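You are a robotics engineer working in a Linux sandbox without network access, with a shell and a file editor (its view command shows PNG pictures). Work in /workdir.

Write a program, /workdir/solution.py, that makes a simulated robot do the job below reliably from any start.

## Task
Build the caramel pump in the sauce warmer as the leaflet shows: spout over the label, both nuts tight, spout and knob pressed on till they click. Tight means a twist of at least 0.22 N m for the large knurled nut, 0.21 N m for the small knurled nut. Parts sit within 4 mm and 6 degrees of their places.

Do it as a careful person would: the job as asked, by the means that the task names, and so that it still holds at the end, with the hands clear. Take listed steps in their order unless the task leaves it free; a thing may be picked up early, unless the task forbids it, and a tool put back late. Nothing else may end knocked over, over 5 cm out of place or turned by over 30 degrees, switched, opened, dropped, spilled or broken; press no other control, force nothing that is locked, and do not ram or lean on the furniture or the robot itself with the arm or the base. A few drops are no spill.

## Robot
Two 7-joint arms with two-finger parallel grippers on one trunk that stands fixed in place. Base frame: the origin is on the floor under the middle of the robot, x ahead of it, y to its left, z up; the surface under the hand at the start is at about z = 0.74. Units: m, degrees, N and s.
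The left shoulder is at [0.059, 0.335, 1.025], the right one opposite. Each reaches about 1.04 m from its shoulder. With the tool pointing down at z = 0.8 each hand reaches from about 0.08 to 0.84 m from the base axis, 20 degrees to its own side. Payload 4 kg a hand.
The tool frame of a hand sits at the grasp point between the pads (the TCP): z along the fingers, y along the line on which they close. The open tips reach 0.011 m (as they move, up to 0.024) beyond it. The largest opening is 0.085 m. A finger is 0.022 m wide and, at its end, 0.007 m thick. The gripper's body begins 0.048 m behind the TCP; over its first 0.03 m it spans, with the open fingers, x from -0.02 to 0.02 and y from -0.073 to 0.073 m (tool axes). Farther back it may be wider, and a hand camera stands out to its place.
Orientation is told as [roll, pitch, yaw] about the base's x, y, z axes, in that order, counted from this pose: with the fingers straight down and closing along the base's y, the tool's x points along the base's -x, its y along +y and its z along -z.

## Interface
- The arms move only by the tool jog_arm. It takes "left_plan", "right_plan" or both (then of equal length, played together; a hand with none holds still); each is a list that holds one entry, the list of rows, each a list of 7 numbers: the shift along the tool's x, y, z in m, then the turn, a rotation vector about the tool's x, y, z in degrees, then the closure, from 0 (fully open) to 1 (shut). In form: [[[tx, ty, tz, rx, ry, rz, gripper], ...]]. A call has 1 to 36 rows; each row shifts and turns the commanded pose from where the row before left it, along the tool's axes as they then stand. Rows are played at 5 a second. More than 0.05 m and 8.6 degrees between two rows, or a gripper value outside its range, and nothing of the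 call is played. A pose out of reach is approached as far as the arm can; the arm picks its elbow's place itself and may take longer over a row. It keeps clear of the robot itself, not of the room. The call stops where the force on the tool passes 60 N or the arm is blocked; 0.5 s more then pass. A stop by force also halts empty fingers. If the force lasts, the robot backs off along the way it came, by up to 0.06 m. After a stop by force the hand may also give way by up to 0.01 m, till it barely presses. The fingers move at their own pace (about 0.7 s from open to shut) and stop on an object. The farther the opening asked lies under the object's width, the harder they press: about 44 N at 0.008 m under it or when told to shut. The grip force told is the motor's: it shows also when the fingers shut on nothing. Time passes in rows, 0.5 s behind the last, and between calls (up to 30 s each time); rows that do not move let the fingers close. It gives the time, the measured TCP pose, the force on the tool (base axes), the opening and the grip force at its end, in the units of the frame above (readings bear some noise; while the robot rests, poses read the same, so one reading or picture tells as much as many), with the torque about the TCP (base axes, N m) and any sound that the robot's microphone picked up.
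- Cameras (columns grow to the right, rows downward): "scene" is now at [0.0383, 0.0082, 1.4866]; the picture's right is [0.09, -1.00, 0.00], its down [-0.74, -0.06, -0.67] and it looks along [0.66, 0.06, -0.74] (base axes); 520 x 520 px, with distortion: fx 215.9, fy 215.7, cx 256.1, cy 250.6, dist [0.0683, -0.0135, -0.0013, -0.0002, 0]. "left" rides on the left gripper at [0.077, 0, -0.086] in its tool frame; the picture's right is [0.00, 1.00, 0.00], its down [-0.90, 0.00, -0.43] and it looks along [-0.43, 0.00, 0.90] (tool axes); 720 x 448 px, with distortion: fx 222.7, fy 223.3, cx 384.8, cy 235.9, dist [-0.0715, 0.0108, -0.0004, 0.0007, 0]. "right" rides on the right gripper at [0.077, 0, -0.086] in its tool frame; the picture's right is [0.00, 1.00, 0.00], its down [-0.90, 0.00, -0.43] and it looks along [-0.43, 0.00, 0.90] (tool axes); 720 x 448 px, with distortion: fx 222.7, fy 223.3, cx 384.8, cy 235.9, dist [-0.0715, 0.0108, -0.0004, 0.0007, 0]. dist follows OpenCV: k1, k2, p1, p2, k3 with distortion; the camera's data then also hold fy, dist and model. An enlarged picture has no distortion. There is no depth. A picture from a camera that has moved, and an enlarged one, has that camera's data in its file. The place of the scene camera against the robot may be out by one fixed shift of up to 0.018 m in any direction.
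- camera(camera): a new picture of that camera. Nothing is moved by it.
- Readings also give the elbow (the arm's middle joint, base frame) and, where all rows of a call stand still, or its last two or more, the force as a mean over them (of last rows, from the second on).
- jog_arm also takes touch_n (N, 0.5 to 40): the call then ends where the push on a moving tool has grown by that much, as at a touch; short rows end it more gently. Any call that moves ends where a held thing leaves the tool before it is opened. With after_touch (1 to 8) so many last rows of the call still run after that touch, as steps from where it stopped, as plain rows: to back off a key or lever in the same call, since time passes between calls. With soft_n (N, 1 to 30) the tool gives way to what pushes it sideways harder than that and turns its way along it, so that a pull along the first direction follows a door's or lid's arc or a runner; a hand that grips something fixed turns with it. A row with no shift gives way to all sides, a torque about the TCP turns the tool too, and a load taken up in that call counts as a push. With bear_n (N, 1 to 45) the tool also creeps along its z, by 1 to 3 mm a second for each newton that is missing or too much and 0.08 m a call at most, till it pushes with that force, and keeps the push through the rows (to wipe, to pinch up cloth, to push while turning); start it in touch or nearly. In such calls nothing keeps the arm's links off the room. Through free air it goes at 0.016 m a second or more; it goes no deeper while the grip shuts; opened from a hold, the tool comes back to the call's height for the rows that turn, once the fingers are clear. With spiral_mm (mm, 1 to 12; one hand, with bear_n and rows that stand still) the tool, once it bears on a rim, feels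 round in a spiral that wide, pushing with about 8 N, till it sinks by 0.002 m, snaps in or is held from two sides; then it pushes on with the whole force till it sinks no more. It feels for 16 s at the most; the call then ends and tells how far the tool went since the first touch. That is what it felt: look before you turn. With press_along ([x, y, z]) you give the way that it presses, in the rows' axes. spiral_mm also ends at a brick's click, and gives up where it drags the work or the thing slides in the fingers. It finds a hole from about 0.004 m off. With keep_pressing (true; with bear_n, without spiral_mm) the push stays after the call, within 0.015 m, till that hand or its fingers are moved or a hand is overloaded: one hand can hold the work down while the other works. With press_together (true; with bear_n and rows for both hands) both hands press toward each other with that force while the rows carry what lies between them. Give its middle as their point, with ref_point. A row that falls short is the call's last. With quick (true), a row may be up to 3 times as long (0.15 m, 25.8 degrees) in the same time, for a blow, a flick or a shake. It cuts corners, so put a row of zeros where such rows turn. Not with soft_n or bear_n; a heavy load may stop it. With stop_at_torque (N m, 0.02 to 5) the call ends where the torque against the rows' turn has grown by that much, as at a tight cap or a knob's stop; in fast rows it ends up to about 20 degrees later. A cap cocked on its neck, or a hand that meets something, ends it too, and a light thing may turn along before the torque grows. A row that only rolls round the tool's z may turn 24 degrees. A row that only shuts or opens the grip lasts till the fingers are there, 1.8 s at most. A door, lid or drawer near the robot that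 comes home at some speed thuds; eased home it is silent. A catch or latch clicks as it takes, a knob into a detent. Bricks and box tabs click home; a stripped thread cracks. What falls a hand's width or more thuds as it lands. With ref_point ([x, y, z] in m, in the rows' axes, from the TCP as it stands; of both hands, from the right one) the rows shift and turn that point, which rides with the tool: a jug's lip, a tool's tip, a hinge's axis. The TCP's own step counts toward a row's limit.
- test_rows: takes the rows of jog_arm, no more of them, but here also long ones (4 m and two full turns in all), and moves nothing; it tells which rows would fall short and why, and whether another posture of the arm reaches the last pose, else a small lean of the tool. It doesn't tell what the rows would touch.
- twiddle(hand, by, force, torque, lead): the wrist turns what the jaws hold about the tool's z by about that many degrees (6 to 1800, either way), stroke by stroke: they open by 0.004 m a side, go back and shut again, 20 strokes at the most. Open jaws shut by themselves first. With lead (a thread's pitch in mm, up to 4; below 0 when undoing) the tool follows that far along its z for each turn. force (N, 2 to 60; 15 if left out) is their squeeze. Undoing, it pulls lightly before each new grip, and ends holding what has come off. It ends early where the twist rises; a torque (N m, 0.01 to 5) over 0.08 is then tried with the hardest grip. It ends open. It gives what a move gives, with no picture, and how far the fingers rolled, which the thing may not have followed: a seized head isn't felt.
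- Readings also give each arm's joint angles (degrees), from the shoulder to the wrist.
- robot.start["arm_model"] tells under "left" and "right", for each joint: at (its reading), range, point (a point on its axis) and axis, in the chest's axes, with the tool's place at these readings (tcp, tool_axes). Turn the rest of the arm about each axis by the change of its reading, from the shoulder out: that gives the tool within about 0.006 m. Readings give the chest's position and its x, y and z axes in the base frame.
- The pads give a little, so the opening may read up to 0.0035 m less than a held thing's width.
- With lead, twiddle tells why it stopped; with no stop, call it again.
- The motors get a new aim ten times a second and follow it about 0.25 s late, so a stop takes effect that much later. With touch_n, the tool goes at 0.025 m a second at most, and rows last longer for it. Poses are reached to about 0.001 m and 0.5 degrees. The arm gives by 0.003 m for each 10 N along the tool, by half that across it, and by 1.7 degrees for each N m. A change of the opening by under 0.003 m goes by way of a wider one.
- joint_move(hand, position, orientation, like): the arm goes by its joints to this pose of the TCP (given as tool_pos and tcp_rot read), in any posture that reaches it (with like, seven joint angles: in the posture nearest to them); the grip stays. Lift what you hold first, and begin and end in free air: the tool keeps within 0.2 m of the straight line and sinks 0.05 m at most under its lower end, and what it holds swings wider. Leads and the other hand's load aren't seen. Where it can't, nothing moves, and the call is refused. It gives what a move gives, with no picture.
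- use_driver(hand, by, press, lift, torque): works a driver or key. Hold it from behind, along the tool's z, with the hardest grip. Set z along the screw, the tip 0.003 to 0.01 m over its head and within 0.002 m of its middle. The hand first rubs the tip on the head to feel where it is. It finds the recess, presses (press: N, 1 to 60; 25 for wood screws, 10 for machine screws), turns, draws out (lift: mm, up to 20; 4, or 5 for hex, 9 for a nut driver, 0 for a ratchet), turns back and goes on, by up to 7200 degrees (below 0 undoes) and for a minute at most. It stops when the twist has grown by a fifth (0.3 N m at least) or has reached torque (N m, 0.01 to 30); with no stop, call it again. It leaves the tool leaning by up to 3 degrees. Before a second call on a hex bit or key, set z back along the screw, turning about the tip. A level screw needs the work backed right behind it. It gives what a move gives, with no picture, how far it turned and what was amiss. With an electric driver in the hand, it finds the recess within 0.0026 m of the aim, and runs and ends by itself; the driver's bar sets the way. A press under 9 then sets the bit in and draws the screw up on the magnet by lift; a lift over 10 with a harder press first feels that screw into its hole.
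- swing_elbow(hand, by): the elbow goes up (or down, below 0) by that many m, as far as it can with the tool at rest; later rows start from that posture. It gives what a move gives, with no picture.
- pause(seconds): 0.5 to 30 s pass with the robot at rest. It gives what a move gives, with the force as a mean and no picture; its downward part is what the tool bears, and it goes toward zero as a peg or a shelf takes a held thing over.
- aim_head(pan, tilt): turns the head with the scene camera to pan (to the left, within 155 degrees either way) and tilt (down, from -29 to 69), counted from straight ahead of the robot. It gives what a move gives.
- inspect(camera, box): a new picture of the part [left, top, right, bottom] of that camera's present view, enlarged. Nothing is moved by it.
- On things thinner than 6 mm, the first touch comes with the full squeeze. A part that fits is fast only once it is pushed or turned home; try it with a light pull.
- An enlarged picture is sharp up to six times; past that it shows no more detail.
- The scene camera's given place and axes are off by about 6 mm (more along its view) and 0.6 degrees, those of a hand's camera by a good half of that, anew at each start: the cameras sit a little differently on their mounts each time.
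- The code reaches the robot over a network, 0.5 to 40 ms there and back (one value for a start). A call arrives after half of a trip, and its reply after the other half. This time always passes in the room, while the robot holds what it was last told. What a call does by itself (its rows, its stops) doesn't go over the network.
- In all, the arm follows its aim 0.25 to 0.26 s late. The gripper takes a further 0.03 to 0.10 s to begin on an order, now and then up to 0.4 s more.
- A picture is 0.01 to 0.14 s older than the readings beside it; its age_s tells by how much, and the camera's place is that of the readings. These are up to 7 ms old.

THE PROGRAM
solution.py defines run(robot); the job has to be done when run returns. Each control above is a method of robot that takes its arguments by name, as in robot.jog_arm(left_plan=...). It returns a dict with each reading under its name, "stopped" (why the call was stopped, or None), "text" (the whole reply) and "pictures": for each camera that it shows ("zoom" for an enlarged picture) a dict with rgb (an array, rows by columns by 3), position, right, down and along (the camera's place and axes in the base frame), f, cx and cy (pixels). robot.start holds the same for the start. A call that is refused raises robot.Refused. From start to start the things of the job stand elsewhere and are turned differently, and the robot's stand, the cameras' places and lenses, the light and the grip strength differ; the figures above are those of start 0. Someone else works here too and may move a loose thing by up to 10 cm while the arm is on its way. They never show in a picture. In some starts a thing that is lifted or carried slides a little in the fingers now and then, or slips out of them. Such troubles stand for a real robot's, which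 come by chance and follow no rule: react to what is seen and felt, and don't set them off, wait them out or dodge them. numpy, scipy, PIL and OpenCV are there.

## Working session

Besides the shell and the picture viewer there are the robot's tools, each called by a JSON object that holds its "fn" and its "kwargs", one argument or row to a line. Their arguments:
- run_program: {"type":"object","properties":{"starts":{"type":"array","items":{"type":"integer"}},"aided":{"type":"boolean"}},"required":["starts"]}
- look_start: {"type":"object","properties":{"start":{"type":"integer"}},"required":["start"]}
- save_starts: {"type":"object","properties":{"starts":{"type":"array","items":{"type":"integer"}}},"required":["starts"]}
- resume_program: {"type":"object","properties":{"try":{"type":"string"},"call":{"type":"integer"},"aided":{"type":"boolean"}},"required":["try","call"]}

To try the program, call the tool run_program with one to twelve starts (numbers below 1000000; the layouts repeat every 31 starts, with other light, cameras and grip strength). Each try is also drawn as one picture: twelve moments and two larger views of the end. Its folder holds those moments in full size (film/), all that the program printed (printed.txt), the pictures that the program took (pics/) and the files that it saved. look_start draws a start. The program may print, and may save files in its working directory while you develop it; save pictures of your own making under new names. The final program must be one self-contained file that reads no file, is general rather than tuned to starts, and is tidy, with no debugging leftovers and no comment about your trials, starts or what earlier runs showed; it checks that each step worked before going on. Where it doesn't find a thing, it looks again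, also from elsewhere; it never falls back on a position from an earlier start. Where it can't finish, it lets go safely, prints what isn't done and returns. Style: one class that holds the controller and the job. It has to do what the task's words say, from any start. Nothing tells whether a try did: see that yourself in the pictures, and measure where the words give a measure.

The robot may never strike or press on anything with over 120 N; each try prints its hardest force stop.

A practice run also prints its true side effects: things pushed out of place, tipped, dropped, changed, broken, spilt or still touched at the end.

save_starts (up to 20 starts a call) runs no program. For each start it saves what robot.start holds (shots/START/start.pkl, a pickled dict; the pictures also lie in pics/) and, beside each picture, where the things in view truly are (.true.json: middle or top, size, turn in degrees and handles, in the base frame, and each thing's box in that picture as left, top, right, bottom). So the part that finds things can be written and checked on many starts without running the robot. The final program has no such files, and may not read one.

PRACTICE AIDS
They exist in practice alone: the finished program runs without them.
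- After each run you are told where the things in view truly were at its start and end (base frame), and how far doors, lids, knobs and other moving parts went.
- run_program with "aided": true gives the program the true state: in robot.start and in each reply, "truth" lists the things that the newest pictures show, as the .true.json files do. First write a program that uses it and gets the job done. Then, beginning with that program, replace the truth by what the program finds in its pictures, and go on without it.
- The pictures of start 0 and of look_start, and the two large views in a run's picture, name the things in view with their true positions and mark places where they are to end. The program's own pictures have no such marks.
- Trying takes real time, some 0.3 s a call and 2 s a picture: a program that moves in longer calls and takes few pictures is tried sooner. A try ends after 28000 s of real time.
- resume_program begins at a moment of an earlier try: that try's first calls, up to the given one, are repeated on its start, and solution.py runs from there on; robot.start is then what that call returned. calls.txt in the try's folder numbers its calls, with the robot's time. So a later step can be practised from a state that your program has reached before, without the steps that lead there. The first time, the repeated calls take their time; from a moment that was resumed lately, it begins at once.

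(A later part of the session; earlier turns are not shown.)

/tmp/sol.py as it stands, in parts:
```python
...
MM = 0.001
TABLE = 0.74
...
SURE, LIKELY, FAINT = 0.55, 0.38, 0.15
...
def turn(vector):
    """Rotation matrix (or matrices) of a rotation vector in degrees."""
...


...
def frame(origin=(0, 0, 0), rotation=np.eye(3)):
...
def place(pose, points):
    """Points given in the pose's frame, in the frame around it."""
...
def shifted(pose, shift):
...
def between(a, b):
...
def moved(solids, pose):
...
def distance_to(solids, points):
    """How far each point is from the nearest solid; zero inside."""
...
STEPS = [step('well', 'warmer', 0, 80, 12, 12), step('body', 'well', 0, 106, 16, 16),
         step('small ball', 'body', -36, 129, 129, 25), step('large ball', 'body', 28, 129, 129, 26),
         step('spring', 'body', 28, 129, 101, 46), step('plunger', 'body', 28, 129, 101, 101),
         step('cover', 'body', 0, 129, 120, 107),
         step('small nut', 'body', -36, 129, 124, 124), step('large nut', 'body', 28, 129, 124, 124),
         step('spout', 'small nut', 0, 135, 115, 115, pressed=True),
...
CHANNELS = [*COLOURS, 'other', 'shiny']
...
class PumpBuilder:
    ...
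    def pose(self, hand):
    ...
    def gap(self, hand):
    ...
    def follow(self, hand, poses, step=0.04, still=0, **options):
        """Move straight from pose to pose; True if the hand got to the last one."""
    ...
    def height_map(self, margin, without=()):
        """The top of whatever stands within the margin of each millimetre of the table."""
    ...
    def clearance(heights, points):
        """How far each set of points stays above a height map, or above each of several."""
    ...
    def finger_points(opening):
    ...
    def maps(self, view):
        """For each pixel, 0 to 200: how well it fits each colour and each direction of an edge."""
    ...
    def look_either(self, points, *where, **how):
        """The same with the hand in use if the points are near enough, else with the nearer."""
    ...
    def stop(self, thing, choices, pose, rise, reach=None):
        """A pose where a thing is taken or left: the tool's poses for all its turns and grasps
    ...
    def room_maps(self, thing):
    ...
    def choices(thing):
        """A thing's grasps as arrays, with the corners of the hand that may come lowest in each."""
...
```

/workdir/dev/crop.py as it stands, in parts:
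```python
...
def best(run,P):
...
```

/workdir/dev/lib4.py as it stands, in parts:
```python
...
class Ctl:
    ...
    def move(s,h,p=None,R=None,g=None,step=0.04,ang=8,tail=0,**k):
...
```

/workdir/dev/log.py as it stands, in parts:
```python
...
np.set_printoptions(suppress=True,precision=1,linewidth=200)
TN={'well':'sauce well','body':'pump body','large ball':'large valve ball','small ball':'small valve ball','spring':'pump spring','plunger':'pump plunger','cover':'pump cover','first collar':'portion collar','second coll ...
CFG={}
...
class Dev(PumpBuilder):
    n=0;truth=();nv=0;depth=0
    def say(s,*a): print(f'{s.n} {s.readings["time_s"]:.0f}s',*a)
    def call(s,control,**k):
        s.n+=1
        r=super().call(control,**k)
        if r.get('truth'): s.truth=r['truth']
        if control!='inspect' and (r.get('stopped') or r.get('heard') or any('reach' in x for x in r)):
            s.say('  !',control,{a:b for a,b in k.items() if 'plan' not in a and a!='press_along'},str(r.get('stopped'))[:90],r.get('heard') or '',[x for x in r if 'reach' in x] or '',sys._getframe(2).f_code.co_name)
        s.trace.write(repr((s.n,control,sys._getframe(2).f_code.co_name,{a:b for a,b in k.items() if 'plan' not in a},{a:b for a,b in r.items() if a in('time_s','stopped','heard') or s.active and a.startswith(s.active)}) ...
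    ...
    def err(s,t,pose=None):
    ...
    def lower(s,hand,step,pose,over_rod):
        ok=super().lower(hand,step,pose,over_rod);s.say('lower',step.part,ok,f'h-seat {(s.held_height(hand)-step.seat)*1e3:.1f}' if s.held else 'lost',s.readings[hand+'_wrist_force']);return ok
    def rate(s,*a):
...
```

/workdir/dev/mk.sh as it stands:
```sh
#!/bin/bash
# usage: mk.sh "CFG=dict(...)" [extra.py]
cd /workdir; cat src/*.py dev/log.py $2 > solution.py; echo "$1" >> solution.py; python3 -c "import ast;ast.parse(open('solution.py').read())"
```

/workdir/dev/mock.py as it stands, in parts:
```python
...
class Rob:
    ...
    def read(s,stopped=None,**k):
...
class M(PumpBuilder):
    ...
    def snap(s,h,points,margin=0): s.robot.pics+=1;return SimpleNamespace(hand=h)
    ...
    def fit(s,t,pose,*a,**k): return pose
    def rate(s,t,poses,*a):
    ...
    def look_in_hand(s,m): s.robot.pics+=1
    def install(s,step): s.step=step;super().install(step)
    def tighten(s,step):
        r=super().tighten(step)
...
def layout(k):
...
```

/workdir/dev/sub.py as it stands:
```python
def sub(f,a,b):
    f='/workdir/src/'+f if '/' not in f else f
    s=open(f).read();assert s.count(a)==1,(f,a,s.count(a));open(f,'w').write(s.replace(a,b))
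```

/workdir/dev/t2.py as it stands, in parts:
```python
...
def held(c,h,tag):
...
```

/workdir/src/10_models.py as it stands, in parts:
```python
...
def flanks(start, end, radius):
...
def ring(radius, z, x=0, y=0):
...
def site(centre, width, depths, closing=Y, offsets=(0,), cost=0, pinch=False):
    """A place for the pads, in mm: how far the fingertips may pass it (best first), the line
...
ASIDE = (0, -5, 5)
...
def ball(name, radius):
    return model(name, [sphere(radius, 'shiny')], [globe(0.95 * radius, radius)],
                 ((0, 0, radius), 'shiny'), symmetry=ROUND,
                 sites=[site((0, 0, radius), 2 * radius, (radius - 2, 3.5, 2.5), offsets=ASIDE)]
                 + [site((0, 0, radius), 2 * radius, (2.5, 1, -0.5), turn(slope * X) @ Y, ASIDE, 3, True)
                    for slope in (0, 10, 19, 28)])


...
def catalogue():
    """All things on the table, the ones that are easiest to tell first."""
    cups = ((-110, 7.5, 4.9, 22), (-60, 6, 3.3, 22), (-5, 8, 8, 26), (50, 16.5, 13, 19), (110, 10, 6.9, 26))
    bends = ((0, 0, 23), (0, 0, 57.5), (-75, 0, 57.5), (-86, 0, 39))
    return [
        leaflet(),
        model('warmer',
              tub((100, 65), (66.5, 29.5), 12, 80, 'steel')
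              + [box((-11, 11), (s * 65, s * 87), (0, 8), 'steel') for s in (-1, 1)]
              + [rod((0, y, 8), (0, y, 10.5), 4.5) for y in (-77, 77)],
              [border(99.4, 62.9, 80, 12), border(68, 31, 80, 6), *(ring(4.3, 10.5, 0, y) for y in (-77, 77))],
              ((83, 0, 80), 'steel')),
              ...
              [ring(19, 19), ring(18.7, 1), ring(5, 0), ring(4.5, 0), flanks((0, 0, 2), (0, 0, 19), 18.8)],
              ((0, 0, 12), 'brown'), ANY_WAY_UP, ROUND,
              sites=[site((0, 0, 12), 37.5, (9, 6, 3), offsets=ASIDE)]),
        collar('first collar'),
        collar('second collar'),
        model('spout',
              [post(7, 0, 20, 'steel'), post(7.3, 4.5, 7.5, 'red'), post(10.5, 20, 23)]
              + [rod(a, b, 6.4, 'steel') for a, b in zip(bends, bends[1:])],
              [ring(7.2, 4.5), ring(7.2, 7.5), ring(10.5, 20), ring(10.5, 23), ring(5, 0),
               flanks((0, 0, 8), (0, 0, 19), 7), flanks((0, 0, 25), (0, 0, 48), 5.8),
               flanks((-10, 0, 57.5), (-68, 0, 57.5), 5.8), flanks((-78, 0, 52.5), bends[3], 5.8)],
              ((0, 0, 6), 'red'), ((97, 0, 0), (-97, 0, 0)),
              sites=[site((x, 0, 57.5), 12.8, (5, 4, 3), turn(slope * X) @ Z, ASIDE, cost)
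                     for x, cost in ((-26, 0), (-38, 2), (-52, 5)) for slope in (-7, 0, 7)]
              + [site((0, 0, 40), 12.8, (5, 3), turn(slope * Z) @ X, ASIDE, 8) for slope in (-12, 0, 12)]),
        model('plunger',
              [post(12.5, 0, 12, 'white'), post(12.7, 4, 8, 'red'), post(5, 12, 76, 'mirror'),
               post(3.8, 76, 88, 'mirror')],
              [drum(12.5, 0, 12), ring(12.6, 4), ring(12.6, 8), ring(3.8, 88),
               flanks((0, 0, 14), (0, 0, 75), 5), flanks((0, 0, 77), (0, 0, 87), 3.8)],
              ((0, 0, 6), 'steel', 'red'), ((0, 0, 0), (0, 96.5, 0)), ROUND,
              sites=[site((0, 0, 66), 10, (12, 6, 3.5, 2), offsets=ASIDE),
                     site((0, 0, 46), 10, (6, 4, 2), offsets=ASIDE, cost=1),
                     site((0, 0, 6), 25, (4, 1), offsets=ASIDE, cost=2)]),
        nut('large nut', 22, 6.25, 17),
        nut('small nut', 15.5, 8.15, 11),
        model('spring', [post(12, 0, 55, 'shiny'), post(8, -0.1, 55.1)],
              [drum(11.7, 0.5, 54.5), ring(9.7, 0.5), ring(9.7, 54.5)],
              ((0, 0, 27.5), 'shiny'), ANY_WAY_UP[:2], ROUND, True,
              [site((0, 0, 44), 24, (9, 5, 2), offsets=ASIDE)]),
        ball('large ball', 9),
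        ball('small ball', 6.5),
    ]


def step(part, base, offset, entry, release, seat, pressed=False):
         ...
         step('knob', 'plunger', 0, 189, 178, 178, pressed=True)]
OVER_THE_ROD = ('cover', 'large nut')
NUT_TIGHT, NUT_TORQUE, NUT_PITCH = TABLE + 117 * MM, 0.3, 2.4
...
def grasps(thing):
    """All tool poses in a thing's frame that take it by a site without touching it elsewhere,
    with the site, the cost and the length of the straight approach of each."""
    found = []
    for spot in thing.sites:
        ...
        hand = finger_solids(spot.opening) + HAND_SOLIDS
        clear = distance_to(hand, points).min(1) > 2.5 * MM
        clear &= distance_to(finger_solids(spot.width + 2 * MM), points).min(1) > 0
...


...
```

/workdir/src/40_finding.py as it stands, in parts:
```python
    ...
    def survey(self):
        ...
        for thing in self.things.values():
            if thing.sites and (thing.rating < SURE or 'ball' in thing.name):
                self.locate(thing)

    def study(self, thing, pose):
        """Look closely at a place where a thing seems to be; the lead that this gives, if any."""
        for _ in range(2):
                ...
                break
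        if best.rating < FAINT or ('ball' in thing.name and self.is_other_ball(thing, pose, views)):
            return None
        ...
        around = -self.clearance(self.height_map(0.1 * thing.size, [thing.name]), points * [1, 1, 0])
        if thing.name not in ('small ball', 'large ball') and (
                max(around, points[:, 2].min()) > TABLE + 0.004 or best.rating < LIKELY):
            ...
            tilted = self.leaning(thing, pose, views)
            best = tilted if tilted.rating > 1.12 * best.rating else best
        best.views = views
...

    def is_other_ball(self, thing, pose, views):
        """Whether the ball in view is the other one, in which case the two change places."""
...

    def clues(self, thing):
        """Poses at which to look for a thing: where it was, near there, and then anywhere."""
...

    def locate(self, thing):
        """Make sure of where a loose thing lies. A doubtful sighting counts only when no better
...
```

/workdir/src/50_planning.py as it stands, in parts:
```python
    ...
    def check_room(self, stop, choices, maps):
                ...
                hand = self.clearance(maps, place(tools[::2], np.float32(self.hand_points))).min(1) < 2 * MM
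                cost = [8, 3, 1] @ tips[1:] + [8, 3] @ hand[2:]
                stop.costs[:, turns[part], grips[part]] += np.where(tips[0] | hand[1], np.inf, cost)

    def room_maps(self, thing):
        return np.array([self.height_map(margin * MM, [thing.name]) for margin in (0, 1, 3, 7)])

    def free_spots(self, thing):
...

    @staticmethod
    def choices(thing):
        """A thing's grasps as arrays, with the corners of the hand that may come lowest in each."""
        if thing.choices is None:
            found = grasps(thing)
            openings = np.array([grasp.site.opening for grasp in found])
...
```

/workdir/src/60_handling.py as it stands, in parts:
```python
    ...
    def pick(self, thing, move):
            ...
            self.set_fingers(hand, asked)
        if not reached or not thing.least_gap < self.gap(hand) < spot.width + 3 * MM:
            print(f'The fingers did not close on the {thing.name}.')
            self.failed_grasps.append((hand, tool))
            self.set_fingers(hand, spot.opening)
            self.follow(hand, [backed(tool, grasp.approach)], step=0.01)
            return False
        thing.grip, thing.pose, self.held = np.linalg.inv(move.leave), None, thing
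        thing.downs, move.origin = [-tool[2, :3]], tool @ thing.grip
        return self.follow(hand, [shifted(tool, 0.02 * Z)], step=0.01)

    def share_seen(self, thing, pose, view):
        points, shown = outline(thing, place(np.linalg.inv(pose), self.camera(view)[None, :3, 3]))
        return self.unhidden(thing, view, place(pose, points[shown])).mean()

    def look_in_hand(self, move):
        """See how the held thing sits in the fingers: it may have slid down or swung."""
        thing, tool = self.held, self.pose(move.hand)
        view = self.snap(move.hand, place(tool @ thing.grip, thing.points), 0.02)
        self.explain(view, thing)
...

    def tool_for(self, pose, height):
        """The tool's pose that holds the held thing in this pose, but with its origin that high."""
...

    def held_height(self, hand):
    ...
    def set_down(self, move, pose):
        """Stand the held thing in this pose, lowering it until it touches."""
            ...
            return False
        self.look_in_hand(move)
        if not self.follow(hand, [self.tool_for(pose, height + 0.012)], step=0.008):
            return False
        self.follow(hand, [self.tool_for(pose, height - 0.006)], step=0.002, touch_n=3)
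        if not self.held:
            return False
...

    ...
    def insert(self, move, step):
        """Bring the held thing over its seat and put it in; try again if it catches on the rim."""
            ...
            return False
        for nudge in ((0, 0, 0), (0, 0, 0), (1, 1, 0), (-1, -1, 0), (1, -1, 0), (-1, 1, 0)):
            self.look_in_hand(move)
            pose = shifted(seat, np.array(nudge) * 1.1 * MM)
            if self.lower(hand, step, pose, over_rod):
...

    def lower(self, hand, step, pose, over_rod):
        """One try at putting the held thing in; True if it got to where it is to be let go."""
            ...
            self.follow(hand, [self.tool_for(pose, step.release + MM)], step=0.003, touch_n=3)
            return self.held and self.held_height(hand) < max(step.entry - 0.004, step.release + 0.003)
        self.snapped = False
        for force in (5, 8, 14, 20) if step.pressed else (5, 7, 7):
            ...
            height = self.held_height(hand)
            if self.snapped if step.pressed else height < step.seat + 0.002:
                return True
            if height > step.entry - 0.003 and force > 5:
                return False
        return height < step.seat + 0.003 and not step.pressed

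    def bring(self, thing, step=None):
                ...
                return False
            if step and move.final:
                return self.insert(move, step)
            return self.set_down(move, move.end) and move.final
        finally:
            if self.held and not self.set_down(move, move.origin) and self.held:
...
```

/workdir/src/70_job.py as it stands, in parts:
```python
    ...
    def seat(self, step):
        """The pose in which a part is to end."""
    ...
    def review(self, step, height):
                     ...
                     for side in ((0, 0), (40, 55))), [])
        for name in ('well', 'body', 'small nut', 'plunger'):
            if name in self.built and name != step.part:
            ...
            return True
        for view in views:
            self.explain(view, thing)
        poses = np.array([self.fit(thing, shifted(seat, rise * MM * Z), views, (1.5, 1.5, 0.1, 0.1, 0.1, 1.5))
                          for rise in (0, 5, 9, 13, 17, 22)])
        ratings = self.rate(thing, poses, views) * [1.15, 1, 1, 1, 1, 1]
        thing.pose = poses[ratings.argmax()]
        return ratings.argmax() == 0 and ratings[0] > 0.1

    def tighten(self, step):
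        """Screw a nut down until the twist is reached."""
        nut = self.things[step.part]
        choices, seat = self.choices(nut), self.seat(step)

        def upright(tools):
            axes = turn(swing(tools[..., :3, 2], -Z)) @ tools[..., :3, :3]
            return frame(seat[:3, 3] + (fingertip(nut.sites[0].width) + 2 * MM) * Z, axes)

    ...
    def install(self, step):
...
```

View /workdir/v/m.png

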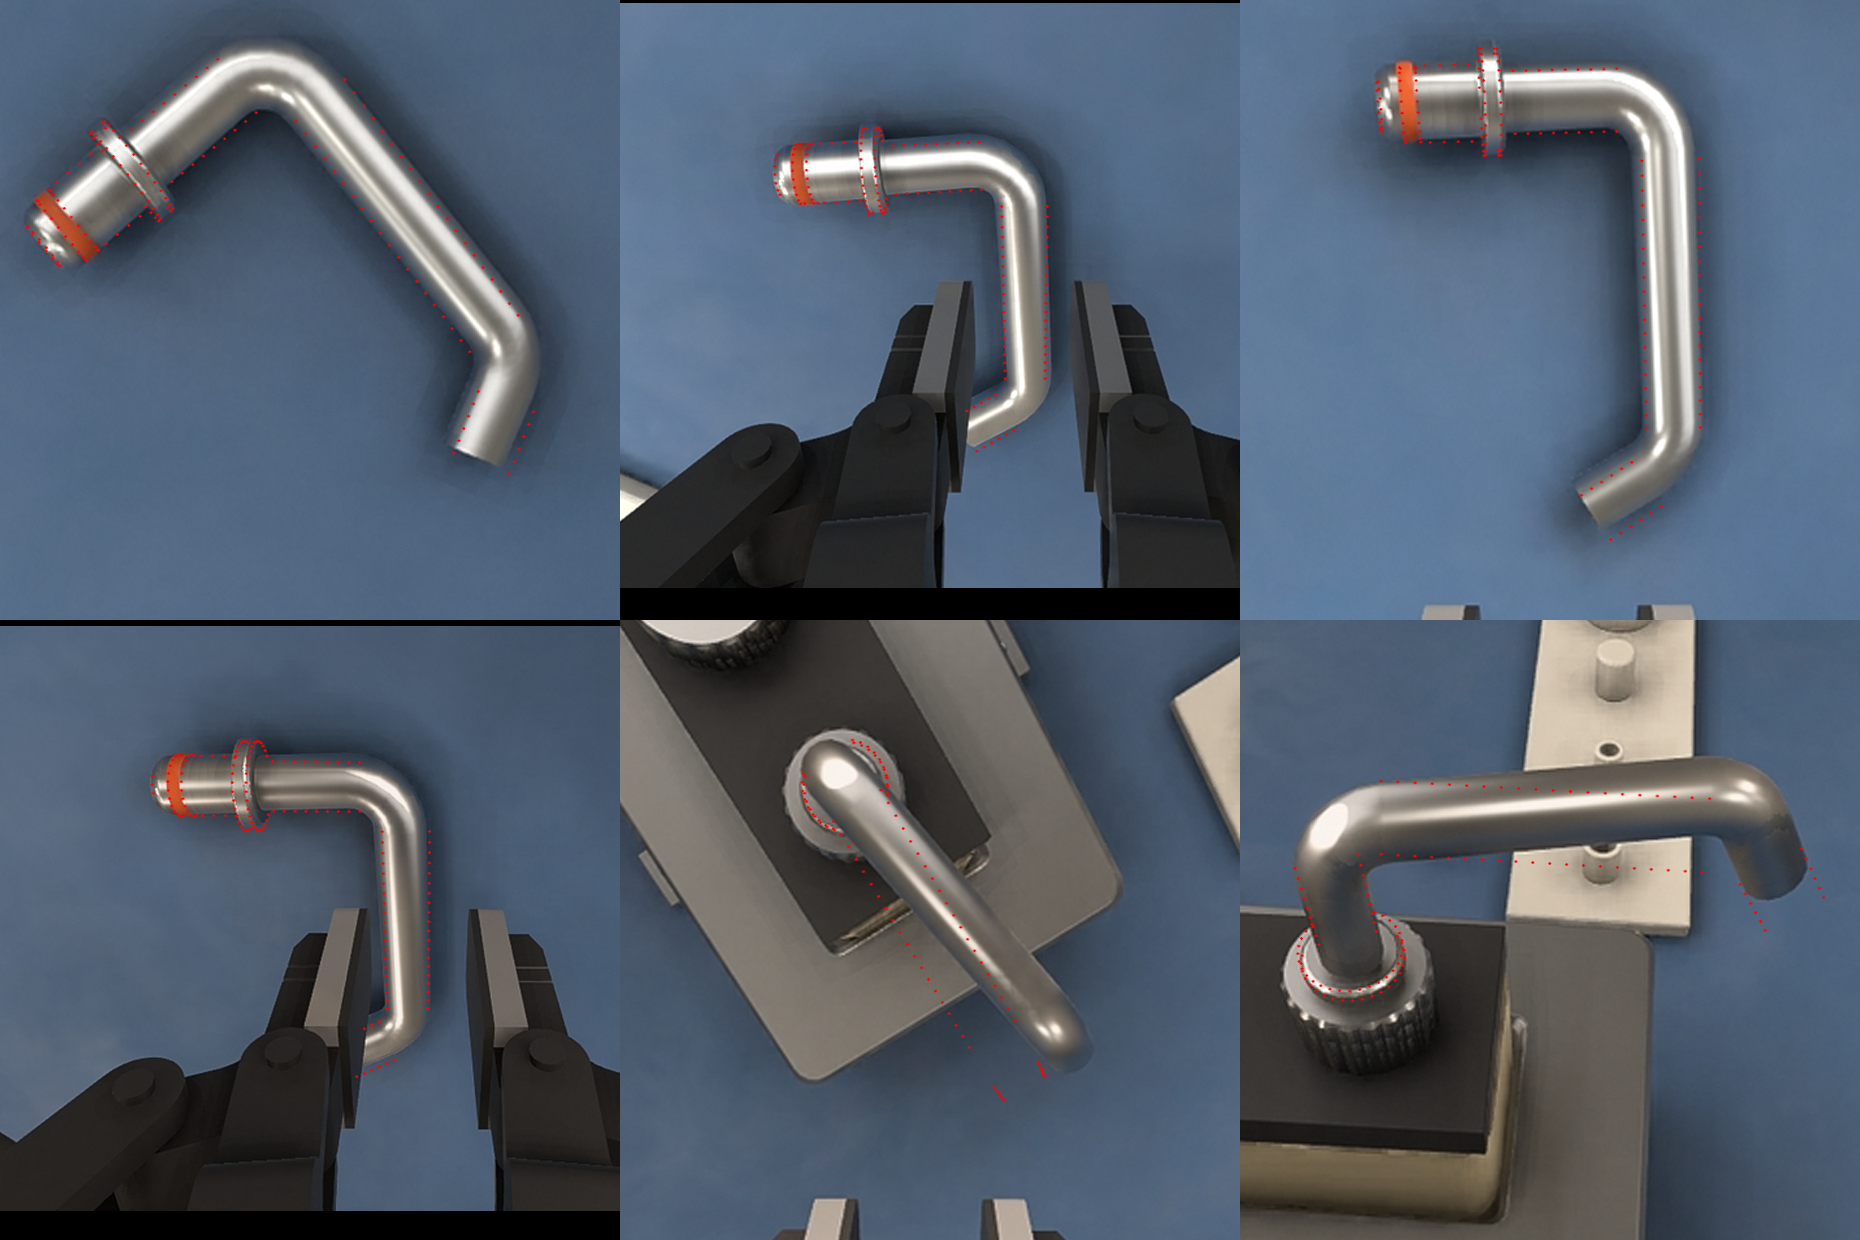

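```bash
cd /workdir && python3 - <<'E'
import sys,re;sys.path.insert(0,'dev')
from sub import sub
m='src/10_models.py'
sub(m,"bends = ((0, 0, 23), (0, 0, 57.5), (-75, 0, 57.5), (-86, 0, 39))","bends = ((0, 0, 23), (0, 0, 56.2), (-73.4, 0, 56.2), (-84.4, 0, 37.7))")
sub(m,"""[ring(7.2, 4.5), ring(7.2, 7.5), ring(10.5, 20), ring(10.5, 23), ring(5, 0),
               flanks((0, 0, 8), (0, 0, 19), 7), flanks((0, 0, 25), (0, 0, 48), 5.8),
               flanks((-10, 0, 57.5), (-68, 0, 57.5), 5.8), flanks((-78, 0, 52.5), bends[3], 5.8)],""",
"""[ring(7.6, 4), ring(7.6, 7.3), ring(10.8, 19.8), ring(10.8, 23.2), ring(4.5, 0),
               flanks((0, 0, 8), (0, 0, 19), 7.5), flanks((0, 0, 25), (0, 0, 46), 6.4),
               flanks((-11, 0, 56.2), (-66, 0, 56.2), 6.4), flanks((-77, 0, 50.1), bends[3], 6.4)],""")
sub(m,"site((x, 0, 57.5), 12.8","site((x, 0, 56.2), 12.8")
h='src/60_handling.py'
s=open(h).read()
a=s.index("    def look_in_hand");b=s.index("    def tool_for")
open(h,'w').write(s[:a]+s[b:])
sub(h,"""        self.look_in_hand(move)
        if not self.follow(hand, [self.tool_for(pose, height + 0.012)], step=0.008):
            return False
        self.follow(hand, [self.tool_for(pose, height - 0.006)], step=0.002, touch_n=3)
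""","""        if self.follow(hand, [self.tool_for(pose, height + 0.008)], step=0.005, touch_n=3):
            self.follow(hand, [self.tool_for(pose, height - 0.006)], step=0.002, touch_n=3)
""")
sub(h,"""        for nudge in ((0, 0, 0), (0, 0, 0), (1, 1, 0), (-1, -1, 0), (1, -1, 0), (-1, 1, 0)):
            self.look_in_hand(move)
""","""        for nudge in ((0, 0, 0), (1, 1, 0), (-1, -1, 0), (1, -1, 0), (-1, 1, 0)):
""")
sub(h,"""            return self.held and self.held_height(hand) < max(step.entry - 0.004, step.release + 0.003)
""","""            return self.held and self.held_height(hand) < step.release + 0.005
""")
sub(h,"""            if self.snapped if step.pressed else height < step.seat + 0.002:
                return True
            if height > step.entry - 0.003 and force > 5:
                return False
        return height < step.seat + 0.003 and not step.pressed
""","""            if self.snapped if step.pressed else abs(height - step.seat) < 0.0025:
                return True
            if height < step.seat - 0.005 or (height > step.entry - 0.003 and force > 5):
                return False
        return height < step.seat + 0.01 and not step.pressed
""")
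sub(h,"""        if not reached or not thing.least_gap < self.gap(hand) < spot.width + 3 * MM:
            print(f'The fingers did not close on the {thing.name}.')
            self.failed_grasps.append((hand, tool))
""","""        if not reached or not thing.least_gap < self.gap(hand) < spot.width + 3 * MM:
            if not (reached and self.tell_balls_apart(thing, self.gap(hand))):
                print(f'The fingers did not close on the {thing.name}.')
                self.failed_grasps.append((hand, tool))
""")
sub(h,"""        thing.grip, thing.pose, self.held = np.linalg.inv(move.leave), None, thing
        thing.downs, move.origin = [-tool[2, :3]], tool @ thing.grip
        return self.follow(hand, [shifted(tool, 0.02 * Z)], step=0.01)
""","""        thing.grip, thing.pose, self.held = np.linalg.inv(move.leave), None, thing
        move.origin = tool @ thing.grip
        return self.follow(hand, [shifted(tool, 0.02 * Z)], step=0.01)

    def tell_balls_apart(self, thing, width):
        \"\"\"Let the balls change names if the one between the fingers has the other's width.\"\"\"
        for other in (self.things[name] for name in BALLS if thing.name in BALLS):
            if other is not thing and other.name not in self.built and abs(width - other.size) < 2 * MM:
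                thing.pose, other.pose = other.pose, thing.pose
                return True
        return False
""")
sub(h,"""        self.locate(thing)
        goal, rise = None, 0
        if step:
""","""        self.locate(thing)
        goal, rise = None, 0
        if step and not self.leans(thing, thing.pose):
""")
sub(h,"""            if step and move.final:
                return self.insert(move, step)
            return self.set_down(move, move.end) and move.final
""","""            if goal is not None and move.final:
                return self.insert(move, step)
            return self.set_down(move, move.end) and not step
""")
sub(m,"OVER_THE_ROD = ('cover', 'large nut')","BALLS, OVER_THE_ROD = ('large ball', 'small ball'), ('cover', 'large nut')")
f='src/40_finding.py'
s=open(f).read()
a=s.index("    def is_other_ball");b=s.index("    def clues")
open(f,'w').write(s[:a]+'''    @staticmethod
    def leans(thing, pose):
        return min(between(pose[2, :3], rest[2, :3]) for rest in thing.rests) > 3

'''+s[b:])
sub(f,"if best.rating < FAINT or ('ball' in thing.name and self.is_other_ball(thing, pose, views)):","if best.rating < FAINT:")
sub(f,"if thing.name not in ('small ball', 'large ball') and (","if thing.name not in BALLS and (")
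sub(f,"best = tilted if tilted.rating > 1.12 * best.rating else best","best = tilted if tilted.rating > 1.12 * best.rating and self.leans(thing, tilted.pose) else best")
sub(f,"(thing.rating < SURE or 'ball' in thing.name)","(thing.rating < SURE or thing.name in BALLS)")
E
grep -n "look_in_hand\|is_other_ball" -r dev/*.py | cut -c1-80
```

```text
dev/h1.py:7:        if r.tag[0]=='look_in_hand' and R[i-1].tag[0]=='pick':
dev/log.py:51:    def look_in_hand(s,m):
dev/log.py:52:        t=s.held;g=t.grip;super().look_in_hand(m);T=s.pose(m.hand)
dev/mock.py:72:    def is_other_ball(s,*a): return False
dev/mock.py:74:    def look_in_hand(s,m): s.robot.pics+=1
dev/v1.py:6:        if r.tag[0]=='look_in_hand' and (r.held,r.tag[2]) not in see
```

```bash
cd /workdir && python3 - <<'E'
import sys,re;sys.path.insert(0,'dev')
from sub import sub
h='src/60_handling.py'
sub(h,"""        thing.grip, thing.pose, self.held = np.linalg.inv(move.leave), None, thing
        move.origin = tool @ thing.grip
""","""        move.origin = tool @ np.linalg.inv(move.leave)
        missed = (np.linalg.inv(self.pose(hand)) @ tool)[:3, 3] * [1, 0, 1]
        thing.grip, thing.pose, self.held = frame(missed) @ np.linalg.inv(move.leave), None, thing
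""")
j='src/70_job.py'
s=open(j).read()
a=s.index("        for name in ('well', 'body', 'small nut', 'plunger'):");b=s.index("    def tighten")
open(j,'w').write(s[:a]+'''        for view in views:
            self.maps(view)[CHANNELS.index('table')] = 200
        for name in {later.base for later in STEPS[STEPS.index(step) + 1:]} & {*self.built} - {step.part}:
            base, sway = self.things[name], 1.5 if name == 'plunger' else 0.1
            base.pose = self.fit(base, base.pose, views, (1, 1, 0.1, sway, sway, 0.7), 2.5 * MM, np.zeros(3))
        if thing.name in (*BALLS, 'spring'):
            self.rate(thing, seat[None], views[:1])
            return True
        poses = np.array([self.fit(thing, shifted(seat, rise * MM * Z), views, (1.2, 1.2, 0.1, 0.1, 0.1, 2))
                          for rise in (0, 6, 10, 14)])
        ratings = self.rate(thing, poses, views) * [1.1, 1, 1, 1]
        thing.pose = poses[0 if step.pressed else ratings.argmax()]
        return step.pressed or (ratings.argmax() == 0 and ratings[0] > 0.2)

'''+s[b:])
l='dev/log.py'
s=open(l).read()
a=s.index("    def look_in_hand");b=s.index("    def lower")
s=s[:a]+'''    def insert(s,m,step):
        s.m=m;return super().insert(m,step)
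'''+s[b:]
s=s.replace("""        ok=super().lower(hand,step,pose,over_rod);s.say(""","""        if CFG.get('peek',1) and s.peeked is not s.held.grip:
            t=s.held;s.peeked=t.grip;s.snap(hand,place(s.pose(hand)@t.grip,t.points));s.say('inhand',s.err(t,s.pose(hand)@t.grip))
        ok=super().lower(hand,step,pose,over_rod);s.say(""")
s=s.replace("    n=0;truth=()","    peeked=None;n=0;truth=()")
s=s.replace("        super().install(step)\n","""        if step.part=='small ball' and CFG.get('peek',1):
            for st in STEPS[2:4]:
                p=place(s.seat(st),s.things[st.part].points);p[:,2]=TABLE+.08;s.look_either(p,.175,margin=.06)
        super().install(step)
""")
s=s.replace("        s.n+=1\n","        s.n+=1\n        if s.readings['time_s']>CFG.get('limit',1400): raise Done\n")
open(l,'w').write(s)
sub('dev/mock.py',"    def is_other_ball(s,*a): return False\n","    def maps(s,v): return [0]\n")
sub('dev/mock.py',"    def look_in_hand(s,m): s.robot.pics+=1\n","")
E
cat > dev/g1.py <<'E'
import sys;sys.argv=sys.argv[:1]+['--none']
src_=open('/workdir/dev/mock.py').read();exec(src_[:src_.index('args=[')])
for k,name in((2,'large ball'),(14,'large ball'),(16,'first collar'),(16,'second collar'),(20,'plunger')):
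    r=Rob();c=M(r);P=layout(k)
    for n,p in P.items(): c.things[n].pose=p
    t=c.things[name];ch=c.choices(t);print(k,name,(t.pose[:3,3]-P['warmer'][:3,3])*1e3,P['warmer'][:3,3],t.pose[:3,2],len(ch.grasps),ch.pinches.sum())
    st=c.stop(t,ch,t.pose,.05);i,j=np.nonzero(np.isfinite(st.costs).any(0));T=st.tools[i,j];maps=c.room_maps(t)
    solids=[s for n,p in P.items() if n!=name for s in moved(c.things[n].solids,p)]
    for o in np.unique(ch.openings):
        m=ch.openings[j]==o;F=c.finger_points(o);cl=c.clearance(maps[0],place(T[m],F));d=distance_to(solids,place(T[m],F)).min(1)
        print('  opening',o,m.sum(),'best map clearance',np.sort(cl)[-3:]*1e3,'best true distance',np.sort(d)[-3:]*1e3,(d>0).sum())
E
python3 dev/g1.py 2>&1 | tail -30 || true
```

```text
2 large ball [24.6   6.03 12.09] [ 0.66 -0.01  0.74] [0. 0. 1.] 258 6
  opening 0.022 0 best map clearance [] best true distance [] 0
  opening 0.026000000000000002 1842 best map clearance [-16.93 -16.93 -16.93] best true distance [0. 0. 0.] 0
14 large ball [46.45 -9.29 12.07] [ 0.61 -0.06  0.74] [0. 0. 1.] 258 6
  opening 0.022 0 best map clearance [] best true distance [] 0
  opening 0.026000000000000002 1994 best map clearance [-39.3  -38.43 -38.43] best true distance [0. 0. 0.] 0
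16 first collar [121.  -95.    0.1] [ 0.61 -0.06  0.74] [0. 0. 1.] 252 0
  opening 0.032 859 best map clearance [5.7 5.7 5.7] best true distance [29.95 34.27 34.27] 496
16 second collar [119.   73.    0.1] [ 0.61 -0.06  0.74] [0. 0. 1.] 252 0
  opening 0.032 485 best map clearance [2.32 3.8  3.8 ] best true distance [1.69 1.91 1.91] 6
20 plunger [-37.48 -77.2   13.92] [ 0.66 -0.06  0.74] [-0.98 -0.14 -0.11] 631 0
  opening 0.018000000000000002 83 best map clearance [-20.03 -18.54 -18.54] best true distance [0. 0. 0.] 0
  opening 0.033 117 best map clearance [-64.32 -63.91 -63.76] best true distance [0. 0. 0.] 0
```

```bash
cd /workdir && python3 - <<'E'
import sys,re;sys.path.insert(0,'dev')
from sub import sub
sub('src/10_models.py',"clear = distance_to(hand, points).min(1) > 2.5 * MM","clear = distance_to(hand, points).min(1) > 0.3 * (spot.opening - spot.width)")
E
python3 dev/g1.py 2>&1 | head -6; (python3 dev/mock.py 2 16 > /tmp/m1.txt 2>&1 & python3 dev/mock.py 14 1 > /tmp/m2.txt 2>&1; wait); cat /tmp/m1.txt /tmp/m2.txt
```

```text
2 large ball [24.6   6.03 12.09] [ 0.66 -0.01  0.74] [0. 0. 1.] 1260 1008
  opening 0.022 6231 best map clearance [4.95 6.43 6.43] best true distance [4.43 5.17 5.91] 36
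  opening 0.026000000000000002 1842 best map clearance [-16.93 -16.93 -16.93] best true distance [0. 0. 0.] 0
14 large ball [46.45 -9.29 12.07] [ 0.61 -0.06  0.74] [0. 0. 1.] 1260 1008
  opening 0.022 6459 best map clearance [0.47 0.82 0.82] best true distance [0.48 0.9  0.9 ] 3
  opening 0.026000000000000002 1994 best map clearance [-39.3  -38.43 -38.43] best true distance [0. 0. 0.] 0
2 lall:r10>10p* well:r10>10 body:l15>15 sall:r0>0 lall:r10>10 sing:r20>20 pger:r30>30 cver:l10>10 snut:l10>10 lnut:l10>10 sout:l7>90 flar:r10>10 slar:r10>10 knob:r10>10 | 765s 258c 78p plan62s  
16 well:l0>0 body:l15>15 sall:r0>0 lall:r0>0 sing:r0>0 pger:r0>0 cver:l0>0 snut:r0>0 lnut:r0>0 sout:r0>0* sout:l7>90 flar:r0>0 | 696s 225c 71p plan51s ['DIAG second collar start 485 [4, 2, 62, 185] [0 0]', 'DIAG second collar goal 4078 [3784, 3686, 3946, 3882] [1840 2704]', 'Stopped, as no grasp was found that takes the second collar to its place. Not done: second collar, knob.'] 
14  | 88s 24c 21p plan0s ['DIAG large ball start 8453 [2, 1556, 171, 5969] [0 1]', 'Stopped, as no grasp was found that takes the large ball to its place. Not done: well, body, small ball, large ball, spring, plunger, cover, small nut, large nut, spout, first collar, second collar, knob.'] 
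1 well:l20>20 body:r0>0 sall:r0>0 lall:r22>22p* lall:r0>0 sing:r10>10 pger:r10>10 cver:l20>20 snut:r0>0 lnut:r30>30 sout:r0>0* sout:l7>90 flar:r15>15 slar:r0>0 knob:r10>10 | 772s 266c 80p plan66s  
```

```bash
cd /workdir && python3 - <<'E'
import sys,re;sys.path.insert(0,'dev')
from sub import sub
m='src/10_models.py'
sub(m,"""(2.5, 1, -0.5), turn(slope * X) @ Y, ASIDE, 3, True)
                    for slope in (0, 10, 19, 28)])""","""depths, turn(slope * X) @ Y, ASIDE, 3, True)
                    for slope, depths in ((0, (2.5,)), (10, (2.5,)), (19, (1.5,)), (25, (0,)), (28, (-1,)))])""")
sub(m,"""                     site((0, 0, 6), 25, (4, 1), offsets=ASIDE, cost=2)]),""","""                     site((0, 0, 6), 25, (4, 1), offsets=ASIDE, cost=2),
                     site((0, 0, 82), 7.6, (3, 1.5), offsets=ASIDE, cost=4)]),""")
sub(m,"[site((0, 0, 44), 24, (9, 5, 2), offsets=ASIDE)]),","[site((0, 0, 44), 24, (9, 5, 2), offsets=ASIDE), site((0, 0, 27.5), 55, (8, 4), Z, cost=4)]),")
E
python3 dev/g1.py 2>&1 | grep -A3 "^14\|^20"; (python3 dev/mock.py 20 > /tmp/m1.txt 2>&1 & python3 dev/mock.py 14 > /tmp/m2.txt 2>&1; wait); cat /tmp/m1.txt /tmp/m2.txt
```

```text
14 large ball [46.45 -9.29 12.07] [ 0.61 -0.06  0.74] [0. 0. 1.] 672 420
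  opening 0.022 2592 best map clearance [0.91 1.27 1.27] best true distance [0.71 1.35 1.35] 4
  opening 0.026000000000000002 1994 best map clearance [-39.3  -38.43 -38.43] best true distance [0. 0. 0.] 0
16 first collar [121.  -95.    0.1] [ 0.61 -0.06  0.74] [0. 0. 1.] 252 0
--
20 plunger [-37.48 -77.2   13.92] [ 0.66 -0.06  0.74] [-0.98 -0.14 -0.11] 713 0
  opening 0.0156 4 best map clearance [0.92 1.21 1.21] best true distance [ 8.02 14.87 14.87] 4
  opening 0.018000000000000002 83 best map clearance [-20.03 -18.54 -18.54] best true distance [0. 0. 0.] 0
  opening 0.033 117 best map clearance [-64.32 -63.91 -63.76] best true distance [0. 0. 0.] 0
20 well:l10>10 body:r30>30 sall:r0>0 lall:l10>10 sing:r20>20 pger:r7>90 cver:l10>10 snut:r0>0 lnut:r10>10 sout:r15>15* sout:l7>90 flar:r15>15 slar:r10>10 knob:r10>10 | 785s 260c 79p plan44s  ['HIT warmer by plunger']
14 lall:r28>28p* well:r0>0 body:l15>15 sall:r0>0 lall:r10>10 sing:r10>10 pger:r10>10 cver:l0>0 snut:r0>0 lnut:r20>20 sout:r0>0* sout:l7>90 flar:r0>0 slar:r0>0 knob:r0>0 | 787s 270c 80p plan53s  
```

```bash
cd /workdir && python3 - <<'E'
import sys,re;sys.path.insert(0,'dev')
from sub import sub
p='src/50_planning.py'
sub(p,"cost = [8, 3, 1] @ tips[1:] + [8, 3] @ hand[2:]","cost = [12, 8, 3, 1] @ tips[1:] + [12, 8, 3] @ hand[2:]")
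sub(p,"""        return np.array([self.height_map(margin * MM, [thing.name]) for margin in (0, 1, 3, 7)])
""","""        \"\"\"Height maps of all else, from one that lets the fingers brush by to a roomy one.\"\"\"
        maps = [self.height_map(margin * MM, [thing.name]) for margin in (0, 1, 3, 7)]
        return np.array([cv2.erode(maps[0], np.ones((3, 3))), *maps])
""")
E
dev/mk.sh "" && echo ok
```

```text
ok
```

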